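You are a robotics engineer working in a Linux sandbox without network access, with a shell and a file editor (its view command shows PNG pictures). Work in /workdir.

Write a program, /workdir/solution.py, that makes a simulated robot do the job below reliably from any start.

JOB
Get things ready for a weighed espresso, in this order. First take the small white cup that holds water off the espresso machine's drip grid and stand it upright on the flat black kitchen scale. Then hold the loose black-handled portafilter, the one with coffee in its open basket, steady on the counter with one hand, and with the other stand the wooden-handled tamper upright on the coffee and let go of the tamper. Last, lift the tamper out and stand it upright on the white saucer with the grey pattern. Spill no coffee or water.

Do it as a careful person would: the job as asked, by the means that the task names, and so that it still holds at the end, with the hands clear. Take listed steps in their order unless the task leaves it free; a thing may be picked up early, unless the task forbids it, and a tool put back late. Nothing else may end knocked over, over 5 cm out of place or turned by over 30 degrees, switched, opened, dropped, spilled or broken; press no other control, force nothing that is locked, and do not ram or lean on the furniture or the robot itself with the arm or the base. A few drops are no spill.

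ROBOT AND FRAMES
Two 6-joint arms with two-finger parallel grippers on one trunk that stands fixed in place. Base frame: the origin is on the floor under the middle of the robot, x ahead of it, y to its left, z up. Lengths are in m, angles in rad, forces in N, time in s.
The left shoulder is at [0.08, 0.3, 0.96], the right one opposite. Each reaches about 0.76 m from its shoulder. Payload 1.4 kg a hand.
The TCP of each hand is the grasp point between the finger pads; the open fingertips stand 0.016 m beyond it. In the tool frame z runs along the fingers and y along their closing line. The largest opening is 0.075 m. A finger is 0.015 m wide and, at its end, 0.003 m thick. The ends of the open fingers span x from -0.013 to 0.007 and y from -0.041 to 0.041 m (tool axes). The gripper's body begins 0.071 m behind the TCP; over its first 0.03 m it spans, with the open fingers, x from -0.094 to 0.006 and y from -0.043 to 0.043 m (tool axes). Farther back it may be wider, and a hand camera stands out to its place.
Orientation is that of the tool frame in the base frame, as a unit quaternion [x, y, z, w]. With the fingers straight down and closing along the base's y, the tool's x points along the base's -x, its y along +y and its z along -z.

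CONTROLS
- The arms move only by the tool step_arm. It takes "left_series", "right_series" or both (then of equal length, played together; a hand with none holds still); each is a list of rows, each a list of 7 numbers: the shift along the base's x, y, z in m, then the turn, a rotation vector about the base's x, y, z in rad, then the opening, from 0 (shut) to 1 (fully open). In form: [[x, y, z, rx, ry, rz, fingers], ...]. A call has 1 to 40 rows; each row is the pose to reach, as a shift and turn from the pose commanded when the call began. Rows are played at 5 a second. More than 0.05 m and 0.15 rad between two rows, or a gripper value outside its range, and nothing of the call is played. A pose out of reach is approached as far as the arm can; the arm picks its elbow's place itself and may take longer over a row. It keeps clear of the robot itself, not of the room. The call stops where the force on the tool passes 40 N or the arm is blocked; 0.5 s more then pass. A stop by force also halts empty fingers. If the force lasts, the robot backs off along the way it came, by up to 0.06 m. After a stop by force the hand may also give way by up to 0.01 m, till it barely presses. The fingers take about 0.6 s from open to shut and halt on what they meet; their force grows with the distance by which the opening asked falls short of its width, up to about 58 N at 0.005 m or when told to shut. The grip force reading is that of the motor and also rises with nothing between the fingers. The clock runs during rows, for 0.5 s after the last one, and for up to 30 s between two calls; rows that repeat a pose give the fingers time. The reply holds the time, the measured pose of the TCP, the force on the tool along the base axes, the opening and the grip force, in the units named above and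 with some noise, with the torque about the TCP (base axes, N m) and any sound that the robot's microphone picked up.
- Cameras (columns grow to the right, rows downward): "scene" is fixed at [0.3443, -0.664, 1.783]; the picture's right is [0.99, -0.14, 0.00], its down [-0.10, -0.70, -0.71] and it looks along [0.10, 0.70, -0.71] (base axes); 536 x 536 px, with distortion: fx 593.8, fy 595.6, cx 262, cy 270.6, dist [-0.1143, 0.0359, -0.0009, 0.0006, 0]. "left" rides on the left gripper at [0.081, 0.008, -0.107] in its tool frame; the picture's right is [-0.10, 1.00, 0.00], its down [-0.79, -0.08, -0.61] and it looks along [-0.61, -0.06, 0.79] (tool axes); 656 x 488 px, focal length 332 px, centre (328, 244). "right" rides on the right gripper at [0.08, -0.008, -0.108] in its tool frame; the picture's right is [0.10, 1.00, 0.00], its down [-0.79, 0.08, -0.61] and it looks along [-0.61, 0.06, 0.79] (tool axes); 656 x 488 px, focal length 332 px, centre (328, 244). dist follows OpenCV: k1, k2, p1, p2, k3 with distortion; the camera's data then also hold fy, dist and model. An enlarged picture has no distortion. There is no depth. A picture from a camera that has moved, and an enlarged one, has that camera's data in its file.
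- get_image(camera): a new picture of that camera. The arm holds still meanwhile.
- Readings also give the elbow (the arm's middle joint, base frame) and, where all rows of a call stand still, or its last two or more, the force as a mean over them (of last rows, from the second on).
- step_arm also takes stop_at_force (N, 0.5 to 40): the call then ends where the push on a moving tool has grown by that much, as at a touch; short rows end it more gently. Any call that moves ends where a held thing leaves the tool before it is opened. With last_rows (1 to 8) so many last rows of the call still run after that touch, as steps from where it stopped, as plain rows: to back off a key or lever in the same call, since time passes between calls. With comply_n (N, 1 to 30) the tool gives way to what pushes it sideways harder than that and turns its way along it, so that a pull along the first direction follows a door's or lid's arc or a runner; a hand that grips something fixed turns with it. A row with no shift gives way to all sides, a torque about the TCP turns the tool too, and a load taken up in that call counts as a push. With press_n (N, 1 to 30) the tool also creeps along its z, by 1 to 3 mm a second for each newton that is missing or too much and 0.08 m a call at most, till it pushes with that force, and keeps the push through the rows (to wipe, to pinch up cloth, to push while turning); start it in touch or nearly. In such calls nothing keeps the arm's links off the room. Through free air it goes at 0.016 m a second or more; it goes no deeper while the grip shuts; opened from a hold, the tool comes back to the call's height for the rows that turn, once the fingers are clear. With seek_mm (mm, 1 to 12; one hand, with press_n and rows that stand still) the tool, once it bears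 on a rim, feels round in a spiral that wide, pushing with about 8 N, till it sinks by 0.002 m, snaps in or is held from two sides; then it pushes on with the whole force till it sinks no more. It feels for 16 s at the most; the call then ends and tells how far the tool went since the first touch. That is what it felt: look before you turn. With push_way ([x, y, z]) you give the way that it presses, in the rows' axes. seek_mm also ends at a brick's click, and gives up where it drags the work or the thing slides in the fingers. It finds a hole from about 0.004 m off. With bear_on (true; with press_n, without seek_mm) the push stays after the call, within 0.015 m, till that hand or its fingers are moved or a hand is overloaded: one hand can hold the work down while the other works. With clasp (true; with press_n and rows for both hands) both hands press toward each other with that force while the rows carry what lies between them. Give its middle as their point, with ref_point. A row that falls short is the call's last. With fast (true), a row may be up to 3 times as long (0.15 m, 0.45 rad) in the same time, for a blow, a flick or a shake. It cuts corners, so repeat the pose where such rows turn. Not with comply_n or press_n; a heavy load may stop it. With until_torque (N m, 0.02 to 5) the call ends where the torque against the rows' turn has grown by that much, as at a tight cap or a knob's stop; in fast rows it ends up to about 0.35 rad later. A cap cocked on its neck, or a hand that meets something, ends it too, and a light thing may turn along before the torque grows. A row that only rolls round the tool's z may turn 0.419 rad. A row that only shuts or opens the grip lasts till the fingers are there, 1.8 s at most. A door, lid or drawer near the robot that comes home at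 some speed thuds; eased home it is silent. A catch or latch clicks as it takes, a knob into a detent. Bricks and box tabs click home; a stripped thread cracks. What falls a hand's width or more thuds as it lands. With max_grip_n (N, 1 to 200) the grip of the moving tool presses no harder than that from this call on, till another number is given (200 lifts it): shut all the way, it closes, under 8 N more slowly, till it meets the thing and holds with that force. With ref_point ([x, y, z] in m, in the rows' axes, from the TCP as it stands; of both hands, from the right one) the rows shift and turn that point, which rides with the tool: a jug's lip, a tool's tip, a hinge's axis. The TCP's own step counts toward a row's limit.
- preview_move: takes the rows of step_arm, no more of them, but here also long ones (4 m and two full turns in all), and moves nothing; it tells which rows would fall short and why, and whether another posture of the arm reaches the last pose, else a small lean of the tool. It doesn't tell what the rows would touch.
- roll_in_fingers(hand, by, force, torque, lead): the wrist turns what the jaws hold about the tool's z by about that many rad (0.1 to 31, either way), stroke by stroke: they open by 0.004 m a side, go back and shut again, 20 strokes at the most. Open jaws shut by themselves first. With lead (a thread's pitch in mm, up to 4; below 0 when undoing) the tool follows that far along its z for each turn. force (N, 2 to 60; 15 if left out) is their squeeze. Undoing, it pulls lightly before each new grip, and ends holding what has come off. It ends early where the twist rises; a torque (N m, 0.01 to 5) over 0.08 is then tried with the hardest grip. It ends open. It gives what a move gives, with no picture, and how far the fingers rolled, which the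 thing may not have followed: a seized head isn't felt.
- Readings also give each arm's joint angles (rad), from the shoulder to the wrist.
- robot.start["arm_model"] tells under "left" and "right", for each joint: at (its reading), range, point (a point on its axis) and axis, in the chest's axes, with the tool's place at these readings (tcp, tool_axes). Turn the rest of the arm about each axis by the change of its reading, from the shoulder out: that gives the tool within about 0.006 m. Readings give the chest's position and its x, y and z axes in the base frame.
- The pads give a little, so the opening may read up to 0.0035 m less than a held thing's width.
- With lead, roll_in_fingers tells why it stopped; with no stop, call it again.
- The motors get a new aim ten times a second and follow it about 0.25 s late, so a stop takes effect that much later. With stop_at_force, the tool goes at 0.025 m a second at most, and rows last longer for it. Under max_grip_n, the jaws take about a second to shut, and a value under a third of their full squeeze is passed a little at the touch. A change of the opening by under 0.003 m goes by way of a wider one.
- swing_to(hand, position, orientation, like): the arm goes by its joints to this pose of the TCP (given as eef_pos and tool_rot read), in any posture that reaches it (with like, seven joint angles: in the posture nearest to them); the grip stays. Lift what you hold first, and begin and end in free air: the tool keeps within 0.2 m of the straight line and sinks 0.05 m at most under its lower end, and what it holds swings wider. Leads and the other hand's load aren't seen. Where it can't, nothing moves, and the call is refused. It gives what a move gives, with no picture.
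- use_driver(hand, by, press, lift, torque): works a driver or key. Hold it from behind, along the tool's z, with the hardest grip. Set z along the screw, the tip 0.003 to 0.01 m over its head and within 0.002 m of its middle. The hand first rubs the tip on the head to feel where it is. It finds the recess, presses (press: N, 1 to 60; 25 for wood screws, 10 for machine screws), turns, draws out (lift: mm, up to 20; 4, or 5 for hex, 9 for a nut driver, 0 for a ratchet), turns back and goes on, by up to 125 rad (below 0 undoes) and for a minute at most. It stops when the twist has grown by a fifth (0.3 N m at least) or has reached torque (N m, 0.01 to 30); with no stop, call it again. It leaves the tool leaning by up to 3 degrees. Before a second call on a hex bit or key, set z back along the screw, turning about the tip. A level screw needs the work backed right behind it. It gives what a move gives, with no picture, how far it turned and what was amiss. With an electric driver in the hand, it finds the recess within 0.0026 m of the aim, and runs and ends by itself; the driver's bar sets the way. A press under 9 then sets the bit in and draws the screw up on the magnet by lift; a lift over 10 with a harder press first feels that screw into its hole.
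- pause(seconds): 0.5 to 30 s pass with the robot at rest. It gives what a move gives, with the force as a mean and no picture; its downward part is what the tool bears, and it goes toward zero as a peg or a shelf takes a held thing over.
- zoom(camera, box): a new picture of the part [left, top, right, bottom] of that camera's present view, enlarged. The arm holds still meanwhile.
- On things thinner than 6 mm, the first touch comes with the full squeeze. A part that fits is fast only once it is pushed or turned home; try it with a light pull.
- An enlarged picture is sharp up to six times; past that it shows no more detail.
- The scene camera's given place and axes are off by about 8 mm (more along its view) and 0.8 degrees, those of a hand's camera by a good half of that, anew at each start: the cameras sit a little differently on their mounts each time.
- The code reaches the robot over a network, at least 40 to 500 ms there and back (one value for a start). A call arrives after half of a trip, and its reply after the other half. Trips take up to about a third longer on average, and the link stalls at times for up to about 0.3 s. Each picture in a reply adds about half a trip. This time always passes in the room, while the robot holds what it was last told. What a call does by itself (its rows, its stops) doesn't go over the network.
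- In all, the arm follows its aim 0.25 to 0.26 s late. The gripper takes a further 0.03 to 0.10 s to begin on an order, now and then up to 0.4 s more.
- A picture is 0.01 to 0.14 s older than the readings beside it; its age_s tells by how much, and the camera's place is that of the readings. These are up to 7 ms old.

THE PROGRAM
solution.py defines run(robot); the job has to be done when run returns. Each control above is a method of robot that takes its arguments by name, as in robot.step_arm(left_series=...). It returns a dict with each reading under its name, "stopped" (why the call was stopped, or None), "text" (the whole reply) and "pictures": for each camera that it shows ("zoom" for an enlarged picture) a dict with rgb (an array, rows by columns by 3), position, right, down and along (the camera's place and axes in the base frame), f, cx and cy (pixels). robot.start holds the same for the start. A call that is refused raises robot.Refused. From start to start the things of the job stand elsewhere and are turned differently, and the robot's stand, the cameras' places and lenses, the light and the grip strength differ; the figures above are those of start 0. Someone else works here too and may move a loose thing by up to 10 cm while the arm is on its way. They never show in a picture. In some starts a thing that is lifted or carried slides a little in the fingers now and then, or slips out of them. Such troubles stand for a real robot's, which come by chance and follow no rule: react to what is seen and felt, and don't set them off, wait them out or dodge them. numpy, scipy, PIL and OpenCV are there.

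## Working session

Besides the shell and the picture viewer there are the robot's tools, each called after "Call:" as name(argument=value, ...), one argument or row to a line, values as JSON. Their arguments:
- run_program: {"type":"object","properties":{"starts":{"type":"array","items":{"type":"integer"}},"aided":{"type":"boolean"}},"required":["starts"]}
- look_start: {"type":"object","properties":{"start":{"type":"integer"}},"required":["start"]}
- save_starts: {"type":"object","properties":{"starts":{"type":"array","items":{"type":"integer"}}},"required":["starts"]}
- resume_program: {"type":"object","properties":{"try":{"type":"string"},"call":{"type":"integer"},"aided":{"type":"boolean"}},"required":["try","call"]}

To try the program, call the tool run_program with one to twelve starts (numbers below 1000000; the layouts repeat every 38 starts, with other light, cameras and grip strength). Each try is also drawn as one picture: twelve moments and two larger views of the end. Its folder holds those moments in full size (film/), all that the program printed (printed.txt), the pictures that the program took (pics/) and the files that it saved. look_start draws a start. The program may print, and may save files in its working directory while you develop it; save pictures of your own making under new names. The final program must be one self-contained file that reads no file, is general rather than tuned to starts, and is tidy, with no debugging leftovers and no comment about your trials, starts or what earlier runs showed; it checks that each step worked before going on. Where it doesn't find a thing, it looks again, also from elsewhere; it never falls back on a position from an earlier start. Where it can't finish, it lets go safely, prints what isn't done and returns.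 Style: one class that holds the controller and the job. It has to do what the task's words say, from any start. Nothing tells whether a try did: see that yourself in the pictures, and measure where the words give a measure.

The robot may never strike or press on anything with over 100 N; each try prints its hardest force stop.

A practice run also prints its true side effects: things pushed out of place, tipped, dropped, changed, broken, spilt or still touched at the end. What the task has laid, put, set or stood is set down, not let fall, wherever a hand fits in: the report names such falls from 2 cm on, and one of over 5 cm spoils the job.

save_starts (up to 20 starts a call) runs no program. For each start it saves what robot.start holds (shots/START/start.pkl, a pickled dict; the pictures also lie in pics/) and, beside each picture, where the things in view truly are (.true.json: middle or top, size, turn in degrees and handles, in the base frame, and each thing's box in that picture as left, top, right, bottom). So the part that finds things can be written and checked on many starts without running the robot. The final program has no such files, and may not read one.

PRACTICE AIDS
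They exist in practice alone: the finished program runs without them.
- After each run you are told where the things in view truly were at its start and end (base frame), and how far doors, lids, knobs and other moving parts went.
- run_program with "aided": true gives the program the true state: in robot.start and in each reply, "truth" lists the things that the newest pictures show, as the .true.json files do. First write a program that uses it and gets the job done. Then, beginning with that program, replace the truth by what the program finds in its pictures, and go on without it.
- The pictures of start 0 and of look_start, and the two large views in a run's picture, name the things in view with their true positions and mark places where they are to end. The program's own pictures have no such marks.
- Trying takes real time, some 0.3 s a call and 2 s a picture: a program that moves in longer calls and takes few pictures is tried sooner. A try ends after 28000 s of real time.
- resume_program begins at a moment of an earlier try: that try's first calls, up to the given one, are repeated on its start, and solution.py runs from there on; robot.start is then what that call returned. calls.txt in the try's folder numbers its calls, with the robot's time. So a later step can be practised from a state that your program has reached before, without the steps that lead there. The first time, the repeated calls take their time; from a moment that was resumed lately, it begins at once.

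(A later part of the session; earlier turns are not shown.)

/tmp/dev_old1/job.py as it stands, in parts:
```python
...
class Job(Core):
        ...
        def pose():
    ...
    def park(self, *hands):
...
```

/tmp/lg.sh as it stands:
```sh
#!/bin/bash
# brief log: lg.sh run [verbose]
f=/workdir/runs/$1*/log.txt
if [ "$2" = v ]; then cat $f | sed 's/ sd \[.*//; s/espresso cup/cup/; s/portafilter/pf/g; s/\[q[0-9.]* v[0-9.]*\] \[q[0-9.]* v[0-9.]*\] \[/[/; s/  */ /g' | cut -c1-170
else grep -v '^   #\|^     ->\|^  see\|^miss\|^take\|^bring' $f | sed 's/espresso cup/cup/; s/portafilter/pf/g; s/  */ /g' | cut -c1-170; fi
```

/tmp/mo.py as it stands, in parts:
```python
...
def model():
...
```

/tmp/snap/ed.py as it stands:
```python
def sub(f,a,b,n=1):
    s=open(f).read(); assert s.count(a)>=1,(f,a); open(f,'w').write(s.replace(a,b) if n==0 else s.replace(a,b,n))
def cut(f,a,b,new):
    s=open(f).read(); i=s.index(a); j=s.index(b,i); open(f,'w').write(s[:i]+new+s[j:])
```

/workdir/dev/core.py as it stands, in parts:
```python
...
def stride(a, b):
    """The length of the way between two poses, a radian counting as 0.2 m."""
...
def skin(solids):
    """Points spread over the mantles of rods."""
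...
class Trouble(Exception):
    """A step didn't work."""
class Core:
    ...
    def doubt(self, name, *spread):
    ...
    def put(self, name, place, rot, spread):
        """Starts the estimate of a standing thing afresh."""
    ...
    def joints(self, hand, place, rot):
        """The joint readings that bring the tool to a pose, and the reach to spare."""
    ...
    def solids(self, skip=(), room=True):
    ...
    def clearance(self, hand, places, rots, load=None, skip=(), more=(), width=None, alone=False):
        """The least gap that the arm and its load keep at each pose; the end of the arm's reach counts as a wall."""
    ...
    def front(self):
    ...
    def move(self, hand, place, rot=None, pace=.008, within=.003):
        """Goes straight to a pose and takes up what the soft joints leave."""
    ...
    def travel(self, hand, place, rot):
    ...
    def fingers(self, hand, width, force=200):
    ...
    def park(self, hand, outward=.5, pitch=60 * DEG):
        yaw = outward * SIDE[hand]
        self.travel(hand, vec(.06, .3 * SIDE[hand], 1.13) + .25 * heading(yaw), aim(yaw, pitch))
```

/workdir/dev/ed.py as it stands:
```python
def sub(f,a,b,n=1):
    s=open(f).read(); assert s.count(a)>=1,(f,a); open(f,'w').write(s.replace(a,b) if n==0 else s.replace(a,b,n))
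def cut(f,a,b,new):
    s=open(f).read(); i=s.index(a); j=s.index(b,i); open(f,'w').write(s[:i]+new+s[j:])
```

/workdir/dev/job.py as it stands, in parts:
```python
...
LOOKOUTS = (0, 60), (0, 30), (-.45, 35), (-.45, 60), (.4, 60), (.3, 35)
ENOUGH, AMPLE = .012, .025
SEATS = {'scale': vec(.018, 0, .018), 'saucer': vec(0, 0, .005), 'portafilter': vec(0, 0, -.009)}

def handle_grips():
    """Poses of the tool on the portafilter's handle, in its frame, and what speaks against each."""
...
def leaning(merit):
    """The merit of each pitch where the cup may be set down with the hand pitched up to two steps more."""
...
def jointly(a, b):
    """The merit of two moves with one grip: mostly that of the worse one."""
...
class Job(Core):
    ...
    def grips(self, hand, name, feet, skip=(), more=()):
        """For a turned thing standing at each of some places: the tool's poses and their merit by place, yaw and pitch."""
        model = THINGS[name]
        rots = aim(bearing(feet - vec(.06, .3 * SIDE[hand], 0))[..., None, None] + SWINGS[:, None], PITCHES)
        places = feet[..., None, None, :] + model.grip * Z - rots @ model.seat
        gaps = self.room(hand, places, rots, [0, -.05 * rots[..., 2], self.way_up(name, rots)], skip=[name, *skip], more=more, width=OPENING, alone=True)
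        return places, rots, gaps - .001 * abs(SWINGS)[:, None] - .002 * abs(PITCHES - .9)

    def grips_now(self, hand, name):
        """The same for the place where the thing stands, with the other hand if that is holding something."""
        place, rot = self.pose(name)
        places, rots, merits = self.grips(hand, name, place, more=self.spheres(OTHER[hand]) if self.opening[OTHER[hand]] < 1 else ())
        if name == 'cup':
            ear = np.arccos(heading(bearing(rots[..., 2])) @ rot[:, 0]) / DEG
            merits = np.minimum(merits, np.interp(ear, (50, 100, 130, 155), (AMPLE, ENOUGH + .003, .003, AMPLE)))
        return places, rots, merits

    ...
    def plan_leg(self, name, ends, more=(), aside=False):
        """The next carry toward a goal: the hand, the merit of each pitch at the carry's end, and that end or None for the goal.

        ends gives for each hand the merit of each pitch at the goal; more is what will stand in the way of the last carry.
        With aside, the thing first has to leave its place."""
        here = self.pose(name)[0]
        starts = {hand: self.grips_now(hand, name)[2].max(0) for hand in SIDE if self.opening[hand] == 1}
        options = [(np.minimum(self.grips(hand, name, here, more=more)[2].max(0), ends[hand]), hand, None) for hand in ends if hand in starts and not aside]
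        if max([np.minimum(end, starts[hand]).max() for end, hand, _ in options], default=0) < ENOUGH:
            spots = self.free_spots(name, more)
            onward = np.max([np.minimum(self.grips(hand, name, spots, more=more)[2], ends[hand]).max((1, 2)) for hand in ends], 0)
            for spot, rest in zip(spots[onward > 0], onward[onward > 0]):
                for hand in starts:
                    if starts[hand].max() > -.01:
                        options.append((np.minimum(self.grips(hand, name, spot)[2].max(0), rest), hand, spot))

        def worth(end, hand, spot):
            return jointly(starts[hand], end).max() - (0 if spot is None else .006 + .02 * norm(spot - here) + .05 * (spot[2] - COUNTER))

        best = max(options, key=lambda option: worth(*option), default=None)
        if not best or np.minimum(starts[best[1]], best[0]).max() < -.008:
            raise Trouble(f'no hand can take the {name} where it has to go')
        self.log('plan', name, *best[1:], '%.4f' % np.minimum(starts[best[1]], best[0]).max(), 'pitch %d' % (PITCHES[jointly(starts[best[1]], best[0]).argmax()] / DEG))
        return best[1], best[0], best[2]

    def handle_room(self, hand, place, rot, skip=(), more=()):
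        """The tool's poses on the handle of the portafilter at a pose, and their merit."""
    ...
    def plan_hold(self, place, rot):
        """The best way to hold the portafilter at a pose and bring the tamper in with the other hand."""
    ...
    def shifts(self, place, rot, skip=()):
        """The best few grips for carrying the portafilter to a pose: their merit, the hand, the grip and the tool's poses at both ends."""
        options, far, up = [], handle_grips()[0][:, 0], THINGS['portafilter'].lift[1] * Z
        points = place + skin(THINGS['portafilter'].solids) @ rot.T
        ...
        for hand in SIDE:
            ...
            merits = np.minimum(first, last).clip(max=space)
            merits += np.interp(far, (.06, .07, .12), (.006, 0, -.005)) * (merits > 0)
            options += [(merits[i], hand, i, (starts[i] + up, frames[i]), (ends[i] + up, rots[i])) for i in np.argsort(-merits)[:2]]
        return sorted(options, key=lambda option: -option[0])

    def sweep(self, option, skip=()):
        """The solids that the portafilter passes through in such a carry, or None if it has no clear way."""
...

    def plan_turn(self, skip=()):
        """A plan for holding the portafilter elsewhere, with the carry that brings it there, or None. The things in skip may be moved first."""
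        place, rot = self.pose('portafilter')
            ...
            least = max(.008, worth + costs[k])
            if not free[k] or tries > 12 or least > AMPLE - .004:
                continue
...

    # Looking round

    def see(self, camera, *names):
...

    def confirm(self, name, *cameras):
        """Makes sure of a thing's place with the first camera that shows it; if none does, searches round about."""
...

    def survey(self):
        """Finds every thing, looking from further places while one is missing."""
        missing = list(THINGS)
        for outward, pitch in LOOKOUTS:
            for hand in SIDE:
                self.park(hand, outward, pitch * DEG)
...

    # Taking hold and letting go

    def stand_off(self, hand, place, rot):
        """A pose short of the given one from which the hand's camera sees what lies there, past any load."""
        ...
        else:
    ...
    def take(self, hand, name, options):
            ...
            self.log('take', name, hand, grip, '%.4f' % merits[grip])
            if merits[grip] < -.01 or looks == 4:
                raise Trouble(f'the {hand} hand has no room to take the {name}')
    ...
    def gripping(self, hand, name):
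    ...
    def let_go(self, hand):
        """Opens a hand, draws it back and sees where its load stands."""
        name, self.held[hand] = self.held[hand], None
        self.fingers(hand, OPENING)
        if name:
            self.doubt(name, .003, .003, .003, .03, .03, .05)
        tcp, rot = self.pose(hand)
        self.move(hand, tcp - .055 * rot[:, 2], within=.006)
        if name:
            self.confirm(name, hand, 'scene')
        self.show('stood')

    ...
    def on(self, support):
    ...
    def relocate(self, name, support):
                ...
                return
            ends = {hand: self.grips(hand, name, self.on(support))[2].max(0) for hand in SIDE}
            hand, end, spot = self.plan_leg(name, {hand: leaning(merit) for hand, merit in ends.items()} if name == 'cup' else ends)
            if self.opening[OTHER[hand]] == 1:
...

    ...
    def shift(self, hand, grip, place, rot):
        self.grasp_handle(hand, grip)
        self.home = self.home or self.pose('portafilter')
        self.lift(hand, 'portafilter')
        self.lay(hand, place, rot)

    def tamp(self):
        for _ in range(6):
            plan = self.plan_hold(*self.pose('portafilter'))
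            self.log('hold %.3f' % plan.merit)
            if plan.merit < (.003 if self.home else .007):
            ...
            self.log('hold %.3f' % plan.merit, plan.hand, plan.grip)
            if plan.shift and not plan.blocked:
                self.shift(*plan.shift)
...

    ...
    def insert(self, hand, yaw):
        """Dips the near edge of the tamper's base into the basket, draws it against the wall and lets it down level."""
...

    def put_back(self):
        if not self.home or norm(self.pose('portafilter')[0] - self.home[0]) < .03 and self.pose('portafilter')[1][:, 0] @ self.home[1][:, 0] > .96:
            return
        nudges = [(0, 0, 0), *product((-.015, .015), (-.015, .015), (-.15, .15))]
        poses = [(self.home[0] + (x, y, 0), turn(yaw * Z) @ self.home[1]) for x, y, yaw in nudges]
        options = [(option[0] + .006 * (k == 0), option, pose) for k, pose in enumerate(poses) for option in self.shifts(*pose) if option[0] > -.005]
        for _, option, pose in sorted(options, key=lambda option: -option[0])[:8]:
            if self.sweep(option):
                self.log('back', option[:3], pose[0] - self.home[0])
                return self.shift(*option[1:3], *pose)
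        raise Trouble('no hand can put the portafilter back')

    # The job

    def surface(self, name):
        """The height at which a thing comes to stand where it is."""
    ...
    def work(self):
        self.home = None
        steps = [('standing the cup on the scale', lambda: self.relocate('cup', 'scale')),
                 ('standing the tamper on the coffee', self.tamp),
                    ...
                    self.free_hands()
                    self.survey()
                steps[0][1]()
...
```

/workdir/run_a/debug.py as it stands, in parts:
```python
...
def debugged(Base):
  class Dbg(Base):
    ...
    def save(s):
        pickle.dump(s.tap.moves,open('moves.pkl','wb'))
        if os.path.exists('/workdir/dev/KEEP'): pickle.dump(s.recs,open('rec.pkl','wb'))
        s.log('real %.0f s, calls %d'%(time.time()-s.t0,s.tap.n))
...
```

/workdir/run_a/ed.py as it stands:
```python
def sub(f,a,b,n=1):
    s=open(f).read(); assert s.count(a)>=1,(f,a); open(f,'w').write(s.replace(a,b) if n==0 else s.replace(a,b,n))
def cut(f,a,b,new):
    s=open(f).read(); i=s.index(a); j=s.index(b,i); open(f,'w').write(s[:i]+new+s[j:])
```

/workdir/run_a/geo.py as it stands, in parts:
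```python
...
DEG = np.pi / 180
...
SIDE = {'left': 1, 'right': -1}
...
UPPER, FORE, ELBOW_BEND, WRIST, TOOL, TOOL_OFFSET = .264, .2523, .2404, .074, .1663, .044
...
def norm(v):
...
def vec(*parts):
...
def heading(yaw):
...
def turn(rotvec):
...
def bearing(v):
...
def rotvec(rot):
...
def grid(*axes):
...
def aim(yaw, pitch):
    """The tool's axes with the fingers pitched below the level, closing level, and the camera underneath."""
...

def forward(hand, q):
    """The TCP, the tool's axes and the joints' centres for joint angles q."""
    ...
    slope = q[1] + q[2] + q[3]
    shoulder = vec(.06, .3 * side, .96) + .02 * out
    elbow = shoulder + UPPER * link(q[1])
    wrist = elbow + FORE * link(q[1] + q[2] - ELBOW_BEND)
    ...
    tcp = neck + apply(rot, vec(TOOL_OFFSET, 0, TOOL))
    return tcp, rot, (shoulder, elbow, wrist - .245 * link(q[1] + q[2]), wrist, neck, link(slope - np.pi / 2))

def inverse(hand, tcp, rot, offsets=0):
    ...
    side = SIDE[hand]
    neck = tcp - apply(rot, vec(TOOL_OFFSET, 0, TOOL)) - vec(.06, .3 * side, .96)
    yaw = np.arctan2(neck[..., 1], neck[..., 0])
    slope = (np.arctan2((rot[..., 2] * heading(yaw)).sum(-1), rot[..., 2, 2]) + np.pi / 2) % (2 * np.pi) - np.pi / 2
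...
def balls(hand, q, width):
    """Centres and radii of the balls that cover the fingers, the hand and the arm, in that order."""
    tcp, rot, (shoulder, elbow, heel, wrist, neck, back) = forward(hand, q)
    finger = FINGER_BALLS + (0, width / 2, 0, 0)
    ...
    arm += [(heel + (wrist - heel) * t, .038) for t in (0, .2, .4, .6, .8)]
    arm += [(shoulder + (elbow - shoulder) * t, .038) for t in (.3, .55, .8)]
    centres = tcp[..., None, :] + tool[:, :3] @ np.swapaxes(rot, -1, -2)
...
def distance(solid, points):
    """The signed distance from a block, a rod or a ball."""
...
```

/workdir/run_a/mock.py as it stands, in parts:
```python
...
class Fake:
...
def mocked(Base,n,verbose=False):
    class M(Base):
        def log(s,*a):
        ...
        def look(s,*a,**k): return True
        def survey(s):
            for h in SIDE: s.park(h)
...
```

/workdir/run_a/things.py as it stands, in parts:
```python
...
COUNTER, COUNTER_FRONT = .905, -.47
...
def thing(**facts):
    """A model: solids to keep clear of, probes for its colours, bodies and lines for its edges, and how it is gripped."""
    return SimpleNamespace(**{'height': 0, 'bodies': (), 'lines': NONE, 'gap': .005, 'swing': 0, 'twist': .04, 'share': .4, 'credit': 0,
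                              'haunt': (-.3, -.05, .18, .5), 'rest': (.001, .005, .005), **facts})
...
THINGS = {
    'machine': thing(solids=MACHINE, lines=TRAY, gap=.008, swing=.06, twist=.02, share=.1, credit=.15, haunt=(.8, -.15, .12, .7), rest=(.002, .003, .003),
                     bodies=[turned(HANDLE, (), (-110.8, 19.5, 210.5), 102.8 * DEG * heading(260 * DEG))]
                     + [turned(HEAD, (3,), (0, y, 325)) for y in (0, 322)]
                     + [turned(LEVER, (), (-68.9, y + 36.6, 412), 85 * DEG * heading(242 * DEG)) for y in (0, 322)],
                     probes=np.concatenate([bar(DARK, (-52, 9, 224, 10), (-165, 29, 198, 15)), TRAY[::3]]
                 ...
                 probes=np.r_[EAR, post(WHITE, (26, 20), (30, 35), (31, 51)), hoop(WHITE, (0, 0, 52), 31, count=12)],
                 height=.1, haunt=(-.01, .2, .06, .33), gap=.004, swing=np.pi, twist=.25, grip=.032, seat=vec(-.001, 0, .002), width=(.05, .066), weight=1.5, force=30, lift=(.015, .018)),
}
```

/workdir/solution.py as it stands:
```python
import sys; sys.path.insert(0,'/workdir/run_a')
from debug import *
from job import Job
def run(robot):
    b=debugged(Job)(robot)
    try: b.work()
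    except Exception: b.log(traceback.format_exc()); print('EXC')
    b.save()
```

```bash
cd /workdir/runs; cat > /tmp/br.sh <<'E'
#!/bin/bash
# very brief log
for r in "$@"; do echo "== $r"; /tmp/lg.sh $r | grep -v '^\*\* down\|^hold' | python -c "
import sys,re
prev={}
for l in sys.stdin:
    l=l.strip()
    if l.startswith('**'):
        it=dict(re.findall(r'(cup|pf|tamper) (\[.*?\] y\S+ t\S+)',l)); ch=[k+' '+v for k,v in it.items() if prev.get(k)!=v]; prev.update(it)
        l=l.split()[1]+' '+' '.join(ch)
    l=re.sub(r'(\d\.\d{3})\d+',r'\1',l).replace('np.float64','').replace('np.int64','').replace(', ',' ').replace('0.','.')
    print(l,end=' | ')
print()"; done
E
chmod +x /tmp/br.sh; /tmp/br.sh 028_start76 028_start93 028_start96 028_start81
```

```text
== 028_start76
plan cup left [.722 .269 1.005 ] .016 pitch 7 | taken cup [.777 .236 1.032] y-76 t0 pf [.581 .0 .938] y92 t2 tamper [.452 .105 .948] y127 t0 | lifted cup [.762 .238 1.042] y-76 t1 | stood cup [.728 .261 1.032] y-74 t0 | plan cup left None .018 pitch 32 | taken cup [.728 .262 1.032] y-74 t0 | lifted cup [.715 .263 1.04] y-74 t1 | stood cup [.476 .272 .95] y-134 t0 | turn () right 76 [.52 . .972] -65 shift .011 hold .017 1 | taken pf [.581 .002 .939] y92 t2 | lifted pf [.582 .003 .945] y91 t3 | stood pf [.55 -.061 .938] y25 t2 | plan tamper left None .019 pitch 47 | taken pf [.551 -.061 .938] y25 t2 | taken  | lifted tamper [.454 .104 .982] y127 t0 | in tamper [.521 .005 1.01] y106 t1 | REL [ 1.629 -1.172 -8.352] [ 1.275 -.036 -7.968] | stood tamper [.52 .006 1.008] y106 t2 | REL [ 1.651 .402 -7.042] [ .664 .458 -7.892] | plan tamper left None .024 pitch 42 | taken tamper [.521 .006 1.008] y106 t2 | lifted tamper [.519 .006 1.041] y107 t2 | stood tamper [.519 .005 1.042] y107 t2 | stood tamper [.445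 -.168 .953] y118 t0 | back ((.011) 'right' (76)) [-.015 .015 . ] | taken pf [.552 -.061 .939] y25 t2 | lifted pf [.552 -.061 .946] y25 t2 | stood pf [.566 .005 .938] y85 t2 | real 812 s calls 172 | 
== 028_start93
plan cup right [ .725 -.334 1.005 ] .014 pitch 0 | taken cup [.778 -.364 1.032] y-74 t0 pf [.44 -.676 .938] y86 t2 tamper [.339 -.506 .948] y97 t0 | lifted cup [.762 -.362 1.043] y-74 t1 | stood cup [.723 -.347 1.032] y-101 t0 | plan cup right None .011 pitch 25 | taken cup [.726 -.347 1.032] y-88 t0 | lifted cup [.709 -.345 1.05] y-88 t1 | stood cup [.473 -.329 .95] y-126 t0 | turn () right 49 [ .38 -.16 .972] 65 shift .018 hold .025 1 | taken pf [.44 -.677 .938] y85 t2 | lifted pf [.442 -.679 .95] y86 t3 | stood pf [.403 -.096 .938] y156 t2 | plan tamper right None .024 pitch 50 | taken pf [.403 -.095 .939] y156 t2 | TROUBLE the tamper is not where it was | stood pf [.403 -.096 .938] y156 t2 tamper [.365 -.591 .948] y93 t0 | MOVED tamper [ .025 -.085 .001 -.023 -.005 .024] | plan tamper right None .025 pitch 52 | taken pf [.404 -.096 .938] y155 t2 | taken  | lifted tamper [.365 -.591 .983] y93 t0 | in tamper [.374 -.161 1.008] y160 t1 | in tamper [.374 -.16 1.008] y160 t1 | REL [ 2.538 1.263 -8.834] [ .834 -.285 -7.986 ] | stood tamper [.373 -.162 1.008] y159 t2 | REL [ 2.666 1.698 -8.363] [ .433 -.275 -7.941] | plan tamper right None .021 pitch 25 | taken tamper [.372 -.161 1.008] y159 t1 | lifted tamper [.372 -.161 1.042] y159 t3 | stood tamper [.372 -.161 1.043] y160 t3 | stood tamper [.442 -.863 .953] y75 t0 | back ((.017) 'right' (49)) [. . .] | taken  | lifted pf [.399 -.099 .945] y155 t1 | stood pf [.442 -.672 .938] y86 t2 | real 960 s calls 208 | 
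== 028_start96
plan cup left [.389 . .905 ] .019 pitch 14 | taken cup [.777 .137 1.032] y-79 t0 pf [.465 -.11 .938] y-90 t2 tamper [.483 .007 .948] y-169 t0 | lifted cup [.76 .14 1.042] y-79 t1 | stood cup [.401 -.012 .932] y-78 t0 | plan cup right None .019 pitch 35 | taken cup [.405 -.01 .932] y-66 t0 | lifted cup [.39 -.007 .946] y-66 t0 | stood cup [.504 .181 .95] y-13 t0 | plan tamper right [ .491 -.25 .905 ] .022 pitch 52 | TROUBLE the tamper is not where it was | MOVED tamper [-.011 -.080 .005 .010 -.021 -.014] | plan tamper left [.494 . .905 ] .003 pitch 52 | taken tamper [.471 -.075 .948] y-169 t0 | lifted tamper [.468 -.071 .981] y-169 t1 | stood tamper [.49 .004 .948] y-146 t0 | plan tamper right None .013 pitch 52 | taken  | taken tamper [.49 .006 .948] y-146 t0 | lifted tamper [.491 .007 .983] y-146 t0 | in pf [.466 -.11 .938] y-90 t2 tamper [.535 -.11 1.013] y-115 t1 | REL [ 2.314 2.486 -8.709] [ 1.985 1.383 -7.987 ] | stood pf [.466 -.111 .938] y-90 t2 tamper [.539 -.11 1.008] y-117 t2 | REL [ 2.697 -.351 -7.812] [ 2.589 .536 -7.994] | plan tamper right None .024 pitch 52 | taken tamper [.538 -.109 1.008] y-117 t2 | lifted tamper [.537 -.108 1.047] y-117 t1 | stood  | stood tamper [.363 -.238 .953] y-142 t0 | real 804 s calls 161 | 
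== 028_start81
plan cup left [.389 .35 .905 ] .018 pitch 7 | taken cup [.775 .137 1.032] y-87 t1 pf [.447 -.102 .938] y-92 t2 tamper [.346 .039 .948] y71 t0 | lifted cup [.76 .141 1.043] y-87 t1 | stood cup [.392 .34 .932] y-92 t0 | plan cup left None .019 pitch 37 | taken  | lifted cup [.38 .346 .951] y-92 t1 | stood cup [.473 .172 .95] y-117 t0 | plan tamper right [ .493 -.2 .905 ] .024 pitch 52 | taken tamper [.345 .039 .948] y71 t0 | lifted tamper [.345 .04 .983] y71 t0 | stood tamper [.495 -.202 .948] y49 t0 | plan tamper right None .024 pitch 52 | taken  | TROUBLE the tamper is not where it was | stood tamper [.564 -.224 .948] y49 t0 | MOVED tamper [ .068 -.022 -.011 .104 -.040 -.062] | plan tamper right None .024 pitch 52 | taken pf [.447 -.103 .938] y-92 t2 | taken pf [.448 -.103 .938] y-93 t2 | lifted tamper [.561 -.224 .982] y49 t0 | in tamper [.519 -.106 1.008] y78 t1 | REL [ 3.153 2.576 -9.070] [ 2.978 1.148 -7.988] | stood tamper [.521 -.107 1.008] y76 t2 | REL [ 3.518 .078 -8.090] [ 2.676 -.54 -7.996] | plan tamper right None .024 pitch 52 | taken tamper [.52 -.105 1.008] y76 t1 | lifted tamper [.52 -.105 1.047] y76 t1 | stood  | stood tamper [.529 -.324 .953] y35 t0 | real 868 s calls 161 | 
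```

```bash
cd /workdir/dev; export OMP_NUM_THREADS=1; python - <<'E'
from ed import *
sub('job.py',"+ .05 * (spot[2] - COUNTER))","+ .1 * (spot[2] - COUNTER))")
sub('job.py',"""        places = feet[..., None, None, :] + model.grip * Z - rots @ model.seat
""","""        places = feet[..., None, None, :] + model.grip * Z - rots @ model.seat
        places -= rots[..., 2] * np.clip((ENOUGH - self.joints(hand, places, rots)[1]) / 3, 0, model.slack)[..., None]
""")
sub('things.py',"'credit': 0,","'credit': 0, 'slack': 0,")
sub('things.py',"seat=vec(-.001, 0, .002),","seat=vec(-.001, 0, .002), slack=.005,")
sub('job.py',"if starts[hand].max() > -.01:","if starts[hand].max() > max(DOUBTFUL, max(map(np.max, starts.values())) - .03):")
sub('job.py',"if not best or np.minimum(starts[best[1]], best[0]).max() < -.008:","if not best or np.minimum(starts[best[1]] - DOUBTFUL, best[0] + .008).max() < 0:")
sub('job.py',"ENOUGH, AMPLE = .012, .025","DOUBTFUL, ENOUGH, AMPLE = -.07, .012, .025")
sub('job.py',"            if merits[grip] < -.01 or looks == 4:","            if merits[grip] < (-.01 if looks else DOUBTFUL) or looks == 4:")
sub('job.py',"""        for outward, pitch in LOOKOUTS:
""","""        for outward, pitch in LOOKOUTS[first:] + LOOKOUTS[:first]:
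""")
sub('job.py',"def survey(self):","def survey(self, first):")
sub('job.py',"self.survey()","self.survey(max(0, failures - 1))")
sub('mock.py',"def survey(s):","def survey(s,first):")
E
cp *.py /tmp/snap/; (timeout 560 python /tmp/m1.py 33 0 > /tmp/a0.txt 2>&1) & (timeout 560 python /tmp/m1.py 1 17 > /tmp/a1.txt 2>&1); wait; cat /tmp/a0.txt /tmp/a1.txt | cut -c1-200
cat > /tmp/t.py <<'E'
import sys; sys.path.insert(0,'/workdir/dev')
from mock import *
from job import *
for n,off in (1,(.024,.015,0)),(33,(.012,.008,0)),(0,(.03,0,0)):
    b=mocked(Job,n,True); p,R=b.pose('cup'); b.put('cup',p+off,R,.01)
    for h in SIDE: b.park(h)
    ends = {hand: b.grips(hand, 'cup', b.on('scale'))[2].max(0) for hand in SIDE}
    try:
        hand,end,spot=b.plan_leg('cup',{hand: leaning(m) for hand,m in ends.items()})
        P,Rr,M=b.grips_now(hand,'cup'); M=jointly(M,end); g=np.unravel_index(M.argmax(),M.shape); s=b.stand_off(hand,P[g],Rr[g])
        print(g,M[g],s[0],b.clearance(hand,s[0][None],s[1][None]))
    except Trouble as e: print(e)
E
python /tmp/t.py
```

```text
33 OK 43s 113 calls 1167 rows
    cup left [ 0.408 -0.15   0.905] 0.0052 p-7 | cup left 0.0191 p37 | hold -1.000 | turn () right 129 [ 0.485 -0.08   0.973] 65 shift 0.009 hold 0.013 1 | hold 0.013 left 121 | hold 0.013 | hold 0.01
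0 OK 24s 101 calls 1008 rows
    cup left [0.393 0.45  0.905] 0.0170 p7 | cup left 0.0191 p37 | hold -1.000 | turn () right 76 [0.52  0.    0.973] -65 shift 0.011 hold 0.017 1 | hold 0.017 right 273 | tight r pf -2/-2/22 room0-lo
1 OK 24s 72 calls 700 rows
    cup right [0.393 0.15  0.905] 0.0092 p-2 | cup left 0.0191 p35 | tight r 23/8/25 scale0-finger | hold 0.008 | hold 0.008 left 194 | tamper right 0.0078 p52 | tamper right 0.0246 p55
17 OK 27s 106 calls 1044 rows
    cup right [ 0.393 -0.15   0.905] 0.0170 p7 | cup right 0.0191 p37 | hold -1.000 | turn () right 49 [ 0.38  -0.16   0.973] 65 shift 0.018 hold 0.025 2 | hold 0.025 left 145 | hold 0.025 | hold 0.02
no hand can take the cup where it has to go
no hand can take the cup where it has to go
plan cup left [0.393 0.45  0.905] -0.0013 pitch 7
(np.int64(5), np.int64(7)) 0.0005056682242533857 [0.6975 0.2549 1.08  ] [0.0584]
```

```bash
cd /workdir/dev; export OMP_NUM_THREADS=1; python - <<'E'
from ed import *
sub('job.py',"if starts[hand].max() > max(DOUBTFUL, max(map(np.max, starts.values())) - .03):","if starts[hand].max() > -.01:")
sub('job.py',"if not best or np.minimum(starts[best[1]] - DOUBTFUL, best[0] + .008).max() < 0:","if not best or np.minimum(starts[best[1]], best[0]).max() < -.008:")
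sub('job.py',"DOUBTFUL, ENOUGH, AMPLE = -.07, .012, .025","ENOUGH, AMPLE = .012, .025")
sub('job.py',"            if merits[grip] < (-.01 if looks else DOUBTFUL) or looks == 4:","            if merits[grip] < -.01 or looks == 4:")
sub('job.py',"""    # Taking hold and letting go
""","""    def inspect(self, name):
        \"\"\"Looks from close by at a thing that seems to be at the end of the arms' reach.\"\"\"
        place = self.pose(name)[0] + THINGS[name].grip * Z
        hand = min(SIDE, key=lambda hand: norm(place - shoulder(hand)))
        if norm(place - shoulder(hand)) > .7 and self.grips_now(hand, name)[2].max() < ENOUGH / 2:
            rot = aim(bearing(place - shoulder(hand)), 12 * DEG)
            self.travel(hand, *self.stand_off(hand, place - .02 * rot[:, 2], rot))
            self.confirm(name, hand, 'scene')
            self.see(hand, 'machine')

    # Taking hold and letting go
""")
sub('job.py',"""                return
            ends = {hand: self.grips(hand, name, self.on(support))""","""                return
            self.inspect(name)
            ends = {hand: self.grips(hand, name, self.on(support))""")
sub('job.py',"feet - vec(.06, .3 * SIDE[hand], 0)","feet - shoulder(hand)")
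sub('geo.py',"def forward(hand, q):","def shoulder(hand):\n    return vec(.06, .3 * SIDE[hand], .96)\n\n\ndef forward(hand, q):")
sub('geo.py',"""    shoulder = vec(.06, .3 * side, .96) + .02 * out
    elbow = shoulder + UPPER""","""    root = shoulder(hand) + .02 * out
    elbow = root + UPPER""")
sub('geo.py',"return tcp, rot, (shoulder, elbow,","return tcp, rot, (root, elbow,")
sub('geo.py',"- vec(.06, .3 * side, .96)\n    yaw","- shoulder(hand)\n    yaw")
sub('geo.py',"tcp, rot, (shoulder, elbow, heel,","tcp, rot, (root, elbow, heel,")
sub('geo.py',"[(shoulder + (elbow - shoulder) * t, .038)","[(root + (elbow - root) * t, .038)")
sub('core.py',"vec(.06, .3 * SIDE[hand], 1.13) + .25 * heading(yaw)","shoulder(hand) + .17 * Z + .25 * heading(yaw)")
E
cat > /tmp/t.py <<'E'
import sys; sys.path.insert(0,'/workdir/dev')
from mock import *
from job import *
for n,off in (1,(.024,.015,0)),(33,(.012,.008,0)),(33,(.03,.008,0)),(0,(.05,0,0)):
    b=mocked(Job,n,True); p,R=b.pose('cup'); b.put('cup',p+off,R,.01)
    for h in SIDE: b.park(h)
    b.inspect('cup'); print([b.pose(h)[0] for h in SIDE])
E
python /tmp/t.py; /tmp/lg.sh 028_start77 v | awk '/^plan cup/{f++} f==1' | head -32 | cut -c1-140
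```

```text
[array([0.2794, 0.4198, 1.13  ]), array([ 0.6869, -0.0769,  1.0919])]
[array([0.719 , 0.2196, 1.0919]), array([ 0.2794, -0.4199,  1.13  ])]
[array([0.7369, 0.2193, 1.0919]), array([ 0.2794, -0.4199,  1.13  ])]
[array([0.7064, 0.2555, 1.0919]), array([ 0.2794, -0.4199,  1.13  ])]
plan cup right [0.3948 0.15 0.905 ] -0.0033 pitch -2
 #16 t72.6 l n11 d [-28.1 112.6 -0.7] p [0.2824, 0.4133, 1.1206] F [-1.4, -2.9, -3.6] w 0.0749 0.1 
take cup right (np.int64(5), np.int64(3)) -0.0025
 #17 t79.5 r n28 d [375.6 216.4 -62.5] p [0.6826, -0.0824, 1.068] F [-6.6, -1.1, -1.3] w 0.0749 0.1 
 see 58 (#18) right cup [q0.79 v0.80] d [-7.8 -7.9 3.2] r [ 0.2 -1.2 -6. ]
 see 59 (#18) right cup [q0.64 v0.84] d [-8.1 -7.8 3. ] r [ 0.8 -1.4 -7.8]
 -> [ 0.7761 -0.048 1.0052] err [2.6 4.6 0.2] tilt [ 0. -0.] cam b [ 3.7 5.3 -7.8] w [1.3 0.8 0.7]
take cup right (np.int64(5), np.int64(4)) 0.0055
 see 60 (#19) right machine [q0.65 v0.30] d [ 5.6 2.8 -1.6] r [ 1. -0.9 -0.1]
 see 61 (#19) right machine [q0.67 v0.30] d [13.1 -0.4 1.2] r [ 0.4 -1.3 0.8]
 -> [ 0.7833 -0.2241 0.9041] err [ 0.3 5.9 -0.9] tilt [0. 0.1] cam b [ 1.9 5.3 -7.3] w [0.8 1. 0.5]
 #20 t86.5 r n8 d [ 32.9 6.8 -28.9] p [0.716, -0.074, 1.0442] F [-6.7, -2.0, -0.3] w 0.0749 0.0 
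 see 62 (#21) right cup [q0.79 v0.49] d [-4.2 -2.3 -2.9] r [ 0.8 -0.7 -2.5]
 see 63 (#21) right cup [q0.77 v0.52] d [-6.1 -3.1 -4.2] r [ 0.5 0.3 -8.3]
 -> [ 0.7741 -0.0493 1.0053] err [0.6 3.3 0.3] tilt [ 0. -0.] cam b [ 2.7 6. -5.9] w [0.8 1.2 0.4]
miss [ 2.0585 -0.6642 56.4224]
 #22 t90.5 r n6 d [24.5 9.9 -2.3] p [0.7408, -0.0654, 1.0436] F [-7.8, -1.5, -0.4] w 0.0749 0.1 
 see 64 (#23) right cup [q0.83 v0.37] d [4.4 1.5 3.4] r [-0.5 -2. 1. ]
 -> [ 0.7744 -0.0489 1.0053] err [-0.8 3.6 0.3] tilt [ 0. -0.1] cam b [ 1.8 5.8 -7. ] w [0.9 1.1 0.4]
miss [ 0.3293 -0.4556 31.4892]
 #24 t95.7 r n17 d [29.9 9.7 -0.6] p [0.7716, -0.0561, 1.0456] F [-10.0, -4.0, -0.6] w 0.0749 0.1 
 see 65 (#25) right cup [q0.43 v0.18] d [-6.5 5.4 9.4] r [ 0.2 0.6 -3.2]
miss [ 2.2816 0.7553 -0.2848]
 #26 t99.5 r n6 d [0. 0. 0.] p [0.7714, -0.0561, 1.0445] F [-9.2, -3.8, -0.3] w 0.0605 29.6 {'max_grip_n': 30} 
** taken cup [0.784, -0.061, 1.032] y-51 t0 pf [0.41, -0.3, 0.938] y-90 t2 tamper [0.492, -0.176, 0.948] y-92 t0
 #27 t102.7 r n12 d [-15.9 -5.4 49.7] p [0.7592, -0.0604, 1.0495] F [10.0, 3.4, -1.1] w 0.0605 29.5 
 #28 t104.4 r n5 d [-2.2 -2.2 17.2] p [0.7571, -0.062, 1.0603] F [-0.2, -0.5, -3.4] w 0.0605 29.4 
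 see 66 (#29) right cup [q0.60 v0.32] d [ 1.6 0.2 -1.8] r [ 0.2 -0.5 -0.4]
** lifted cup [0.769, -0.066, 1.045] y-51 t1 pf [0.41, -0.3, 0.938] y-90 t2 tamper [0.492, -0.176, 0.948] y-92 t0
bring [98.3529 0. ] 0.0135
 #30 t112.2 r n26 d [-216.3 61.9 17.2] p [0.5422, -0.0012, 1.0979] F [3.8, 2.6, -0.9] w 0.0605 29.5 
 see 67 (#31) right cup [q0.82 v0.60] d [ 4.5 -0.1 -0.4] r [ 1.2 -3.7 -1.9]
```

```bash
cd /workdir/dev; export OMP_NUM_THREADS=1; cat > /tmp/t.py <<'E'
import sys; sys.path.insert(0,'/workdir/dev')
from mock import *
from job import *
b=mocked(Job,36); b.put('cup',b.on('scale'),turn(-2.5*Z),.002)
for h in SIDE: b.park(h)
place,rot=b.pose('portafilter'); near=handle_grips()[0][:,0]<.065
print(near.sum(),len(near))
first=b.handle_room('right',place,rot)[2]; print('here near',first[near].max(),'far',first[~near].max())
fin={f:b.handle_room('right',vec(f[0],f[1],place[2]),turn(f[2]*DEG*Z))[2] for f in [(.38,.04,65),(.38,.04,90),(.45,.04,65),(.45,.04,90),(.45,.04,120),(.52,.04,120),(.38,.08,90)]}
for f,m in fin.items(): print(f,m[near].max())
best=np.max(list(fin.values()),0)
x, y, yaw = grid(np.arange(.38, .53, .035), np.arange(-.47, -.27, .04), np.arange(-150,181,30) * DEG)
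places, rots = vec(x, y, place[2]), turn(yaw[:, None] * Z)
points = places[:, None] + skin(THINGS['portafilter'].solids) @ np.swapaxes(rots, 1, 2)
free = np.min([distance(solid, points).min(1) for solid in b.solids(['portafilter'])], 0) > .025
free &= points[..., 0].min(1) > b.front() + .015
for k in np.where(free)[0]:
    m=b.handle_room('right',places[k],rots[k])[2]
    a,c=np.minimum(m,first).max(),np.minimum(m,best)[near].max()
    if min(a,c)>0: print('%.2f %.2f %4d'%(x[k],y[k],yaw[k]/DEG),'%.3f %.3f  near alone %.3f'%(a,c,m[near].max()),'%.3f'%norm(places[k]-place))
E
python /tmp/t.py
```

```text
85 525
here near 0.013578621216777434 far 0.018792190979220635
(0.38, 0.04, 65) 0.011764130372150208
(0.38, 0.04, 90) 0.011764130372150156
(0.45, 0.04, 65) 0.00517298841153762
(0.45, 0.04, 90) 0.008677485649951706
(0.45, 0.04, 120) 0.013150233144753602
(0.52, 0.04, 120) 0.005172988411537495
(0.38, 0.08, 90) 0.011764130372150135
0.38 -0.47   29 0.019 0.013  near alone 0.016 0.131
0.38 -0.47   59 0.019 0.012  near alone 0.017 0.131
0.38 -0.43    0 0.019 0.013  near alone 0.018 0.109
0.38 -0.43   29 0.019 0.013  near alone 0.018 0.109
0.38 -0.43   59 0.019 0.000  near alone 0.014 0.109
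0.38 -0.39    0 0.019 0.013  near alone 0.018 0.100
0.42 -0.47   29 0.019 0.013  near alone 0.014 0.106
0.42 -0.47   59 0.019 0.013  near alone 0.013 0.106
0.42 -0.43    0 0.019 0.013  near alone 0.014 0.078
0.42 -0.43   59 0.019 0.005  near alone 0.014 0.078
0.42 -0.39    0 0.019 0.012  near alone 0.014 0.065
0.45 -0.43    0 0.019 0.012  near alone 0.014 0.053
0.45 -0.43   59 0.019 0.013  near alone 0.013 0.053
0.45 -0.39  -29 0.019 0.012  near alone 0.014 0.030
0.45 -0.39    0 0.019 0.007  near alone 0.014 0.030
```

```bash
cd /workdir/dev; export OMP_NUM_THREADS=1; python - <<'E'
from ed import *
cut('job.py',"            merits += np.interp(far,","        return sorted(options","""            merits += np.interp(far, (.06, .07, .12), (.006, 0, -.005)) * (merits > 0)
            best = [np.where(kind, merits, -1).argmax() for kind in (far < .06, far > .06)]
            options += [(merits[i], hand, i, (starts[i] + up, frames[i]), (ends[i] + up, rots[i])) for i in best]
""")
sub('job.py','"""The best few grips for carrying','"""Each hand\'s best grips, near the basket and far from it, for carrying')
sub('job.py',"""for carrying the portafilter to a pose: their merit""","""for carrying the portafilter to a pose.

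        Gives their merit""")
sub('job.py',"or tries > 12 or","or tries > (8 if best else 40) or")
E
cp *.py /tmp/snap/; timeout 560 python /tmp/m1.py 36; sed -i 's/^best=np.max.*/best=np.max(list(fin.values()),0); print(np.minimum(first,best)[near].max()); sys.exit()/' /tmp/t.py; python /tmp/t.py | tail -1
```

```text
-0.0122610674580819
```

```bash
cd /workdir/dev; export OMP_NUM_THREADS=1; python - <<'E'
from ed import *
cut('job.py','    def plan_turn(','    # Looking round','''    def plan_regrip(self, place, rot):
        """The merit of a pose of the portafilter for taking it near the basket, where it can be lifted over things."""
        near = handle_grips()[0][:, 0] < NEAR
        return SimpleNamespace(merit=max(self.handle_room(hand, place, rot)[2][near].max() for hand in SIDE), body=[])

    def plan_shift(self, judge, region, skip=()):
        """The best plan that judge makes for a pose in a region, with the carry that brings the portafilter there, or None.

        The things in skip may be put aside first."""
        (place, rot), (x, y, yaw) = self.pose('portafilter'), grid(np.arange(.38, .53, .035), *region)
        places, rots = vec(x, y, place[2]), turn(yaw[:, None] * Z)
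        points = places[:, None] + skin(THINGS['portafilter'].solids) @ np.swapaxes(rots, 1, 2)
        free = np.min([distance(solid, points).min(1) for solid in self.solids(['portafilter', *skip])], 0) > .025
        free &= (points[..., 0].min(1) > self.front() + .015) & (stride((place, rot), (places, rots)) > .05)
        costs = .02 * norm(places - place) + .002 * norm(rotvec(rots @ rot.T))
        best, worth, tries = None, -1, 0
        for k in np.argsort(costs):
            least = max(.008, worth + costs[k])
            if not free[k] or tries > (8 if best else 24) or least > AMPLE - .004:
                continue
            options = [option for option in self.shifts(places[k], rots[k], skip) if option[0] + .004 > least]
            plan = options and judge(places[k], rots[k])
            for option in options if plan and plan.merit > least else []:
                swept, tries = self.sweep(option, skip), tries + 1
                if swept:
                    best, worth = plan, min(option[0] + .004, plan.merit) - costs[k]
                    plan.shift, plan.blocked, plan.body = (*option[1:3], places[k], rots[k]), bool(skip), plan.body + swept
                    self.log('turn', skip, *option[1:3], places[k], '%d' % (yaw[k] / DEG), 'shift %.3f hold %.3f' % (option[0], plan.merit), tries)
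                    break
        return best

    def plan_tamp(self):
        """A plan for holding the portafilter where it lies or, if both hands have no room there, for shifting it."""
        place, rot = self.pose('portafilter')
        plan = self.plan_hold(place, rot)
        self.log('hold %.3f' % plan.merit)
        if plan.merit < (.003 if self.trail else .007):
            plan = self.plan_shift(self.plan_hold, MIDDLE) or self.plan_shift(self.plan_hold, MIDDLE, ['tamper']) or plan
        if plan.merit < 0:
            plan = self.plan_shift(self.plan_regrip, (place[1] + np.arange(-.08, .09, .04), bearing(rot[:, 0]) + np.arange(-1, 1.1, .5)))
        if not plan:
            raise Trouble('both hands have no room at the portafilter')
        return plan

    def plan_return(self, place, rot):
        """The best carry of the portafilter to a pose or close to it, or None."""
        nudges = [(0, 0, 0), *product((-.015, .015), (-.015, .015), (-.15, .15))]
        poses = [(place + (x, y, 0), turn(yaw * Z) @ rot) for x, y, yaw in nudges]
        options = [(option[0] + .006 * (k == 0), option, pose) for k, pose in enumerate(poses) for option in self.shifts(*pose) if option[0] > -.005]
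        for _, option, pose in sorted(options, key=lambda option: -option[0])[:12]:
            if self.sweep(option):
                self.log('back', option[:3], pose[0] - place)
                return *option[1:3], *pose
        return None

''')
sub('job.py',"(far < .06, far > .06)","(far < NEAR, far > NEAR)")
sub('job.py',"np.interp(far, (.06, .07, .12)","np.interp(far, (NEAR, .07, .12)")
sub('job.py',"ENOUGH, AMPLE = .012, .025\n","MIDDLE = np.arange(-.2, .21, .04), np.array([-150, -120, -90, -65, 65, 90, 120, 150, 180]) * DEG\nENOUGH, AMPLE, NEAR = .012, .025, .06\n")
cut('job.py',"            plan = self.plan_hold(*self.pose('portafilter'))\n            self.log('hold","            if plan.shift and not","            plan = self.plan_tamp()\n")
sub('job.py',"        self.home = self.home or self.pose('portafilter')\n","        self.trail.append(self.pose('portafilter'))\n")
sub('job.py',"        self.home = None\n","        self.trail = []\n")
cut('job.py',"    def put_back(self):","    # The job",'''    def put_back(self):
        """Returns the portafilter to where it lay at first, if need be by way of the place where it lay next."""
        for _ in range(4):
            place, rot = self.pose('portafilter')
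            if not self.trail or norm(place - self.trail[0][0]) < .03 and rot[:, 0] @ self.trail[0][1][:, 0] > .96:
                return
            shift = self.plan_return(*self.trail[0]) or self.trail[1:] and self.plan_return(*self.trail[1])
            if not shift:
                break
            self.shift(*shift)
        raise Trouble('no hand can put the portafilter back')

''')
E
cp *.py /tmp/snap/; (timeout 560 python /tmp/m1.py 29 0 33 > /tmp/a0.txt 2>&1) & timeout 560 python /tmp/m1.py 36; wait; cat /tmp/a0.txt
```

```text
36 OK 231s 119 calls 1225 rows
    cup right [0.393 0.05  0.905] 0.0161 p7 | cup left 0.0191 p32 | hold -0.443 | turn () right 58 [ 0.485 -0.386  0.973] -38 shift 0.020 hold 0.014 1 | turn () right 58 [ 0.38  -0.386  0.973] -9 shift 0.020 hold 0.018 2 | hold -0.315 | turn () right 49 [0.38   0.04   0.9729] 65 shift 0.018 hold 0.022 2 | hold 0.023 | tamper right 0.0225 p52 | tight r 12/9/25 pf0-finger | tamper right 0.0247 p50 | back (np.float64(0.01776413037215016), 'right', np.int64(49)) [-0.015 -0.015  0.   ]
29 OK 71s 133 calls 1240 rows
    cup right [0.393 0.15  0.905] 0.0092 p-2 | cup left 0.0191 p35 | tight r 23/8/25 scale0-finger | hold -0.117 | turn ['tamper'] right 133 [ 0.38  -0.2    0.973] -65 shift 0.025 hold 0.013 1 | turn ['tamper'] right 135 [ 0.38  -0.2    0.973] -90 shift 0.025 hold 0.015 2 | tamper left [0.428 0.15  0.905] 0.0236 p42 | hold -0.117 | turn () right 133 [ 0.38  -0.2    0.973] -65 shift 0.025 hold 0.022 1 | hold 0.022 | tamper left 0.0224 p37 | tamper left [0.393 0.15  0.905] 0.0242 p37 | tamper right 0.0250 p52 | back (np.float64(0.024779810134483313), 'right', np.int64(133)) [0. 0. 0.]
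0 OK 40s 101 calls 1008 rows
    cup left [0.393 0.45  0.905] 0.0170 p7 | cup left 0.0191 p37 | hold -1.000 | turn () right 76 [0.52  0.    0.973] -65 shift 0.011 hold 0.017 1 | tight r pf -2/-2/22 room0-load | hold 0.018 | tamper left 0.0179 p45 | tamper left 0.0242 p42 | back (np.float64(0.007937392391247721), 'right', np.int64(76)) [0. 0. 0.] | tight r pf 18/-1/-1 room0-load | tight r pf 27/-1/-1 room0-load
33 OK 57s 114 calls 1173 rows
    cup left [ 0.408 -0.15   0.905] 0.0052 p-7 | cup left 0.0191 p37 | hold -1.000 | turn () right 129 [ 0.485 -0.08   0.973] 65 shift 0.009 hold 0.013 1 | hold 0.013 | tamper left [0.408 0.    0.905] 0.0223 p52 | tight r 13/10/25 pf0-finger | hold 0.022 | tamper right 0.0223 p42 | tamper right 0.0242 p52 | back (np.float64(0.0092128092283611), 'right', np.int64(129)) [0. 0. 0.] | tight r 13/9/25 pf0-finger
```

```bash
cd /workdir/dev; export OMP_NUM_THREADS=1; python - <<'E'
from ed import *
cut('job.py','''        name, self.held[hand] = self.held[hand], None
''','''        tcp, rot = self.pose(hand)
        self.move(hand, tcp - .055''','''        name, self.held[hand] = self.held[hand], None
        if name and self.gripping(hand, name):
            self.doubt(name, .003, .003, .003, .03, .03, .05)
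        elif name:
            place, rot = self.pose(name)
            self.put(name, np.r_[place[:2], self.surface(name)], rot, .03)
            self.doubt(name, 0, 0, .02, .08, .08, 0)
        self.fingers(hand, OPENING)
''')
sub('job.py',"""        places, rots, merits = self.grips(hand, name, place, more=self.spheres""","""        foot = place + THINGS[name].grip * (rot[:, 2] - Z)
        places, rots, merits = self.grips(hand, name, foot, more=self.spheres""")
E
grep -n "def survey" -A 20 job.py; sed -n '/def touch_down/,/# Carrying/p' job.py
```

```text
225:    def survey(self, first):
226-        """Finds every thing, looking from further places while one is missing."""
227-        missing = list(THINGS)
228-        for outward, pitch in LOOKOUTS[first:] + LOOKOUTS[:first]:
229-            for hand in SIDE:
230-                self.park(hand, outward, pitch * DEG)
231-            views = [self.view(camera) for camera in CAMERAS]
232-            for wide in False, True:
233-                for view, name in product(views, THINGS):
234-                    if name not in self.belief:
235-                        seen = (name == 'machine' or 'machine' in self.belief) and (wide or (name == 'cup') == (view.camera in SIDE)) and self.find(view, name)
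236-                    else:
237-                        seen = (name in missing or not wide and name != 'machine') and self.look(view, name, wide)
238-                    if seen and name in missing:
239-                        missing.remove(name)
240-            if not missing:
241-                return
242-        raise Trouble(f'the {missing[0]} is not to be found')
243-
244-    def inspect(self, name):
245-        """Looks from close by at a thing that seems to be at the end of the arms' reach."""
    def touch_down(self, hand, height):
        """Lowers the load by about a height and on, till what is under it takes its weight and the hand sinks no more."""
        for _ in range(12):
            way, (tcp, rot) = np.clip(height, .003, .03) + .005, self.pose(hand)
            self.follow(hand, [(tcp, rot), (tcp - way * Z, rot)], .003, bear=False)
            gone = tcp[2] - self.pose(hand)[0][2]
            height -= gone
            self.show('down %.4f of %.4f' % (gone, way))
            if gone < way - .003:
                return

    def let_go(self, hand):
        """Opens a hand, draws it back and sees where its load stands."""
        name, self.held[hand] = self.held[hand], None
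        if name and self.gripping(hand, name):
            self.doubt(name, .003, .003, .003, .03, .03, .05)
        elif name:
            place, rot = self.pose(name)
            self.put(name, np.r_[place[:2], self.surface(name)], rot, .03)
            self.doubt(name, 0, 0, .02, .08, .08, 0)
        self.fingers(hand, OPENING)
        tcp, rot = self.pose(hand)
        self.move(hand, tcp - .055 * rot[:, 2], within=.006)
        if name:
            self.confirm(name, hand, 'scene')
        self.show('stood')

    # Carrying
```

```bash
cd /workdir/dev; export OMP_NUM_THREADS=1; cp *.py /tmp/snap/; timeout 300 python /tmp/m1.py 3 | cut -c1-200; cp *.py ../run_a/; cat ../solution.py | head -1
```

```text
3 OK 17s 69 calls 646 rows
    cup left [0.393 0.55  0.905] 0.0176 p5 | cup left 0.0191 p37 | hold 0.025 | tamper left 0.0247 p52 | tamper left 0.0244 p42
import sys; sys.path.insert(0,'/workdir/run_a')
```

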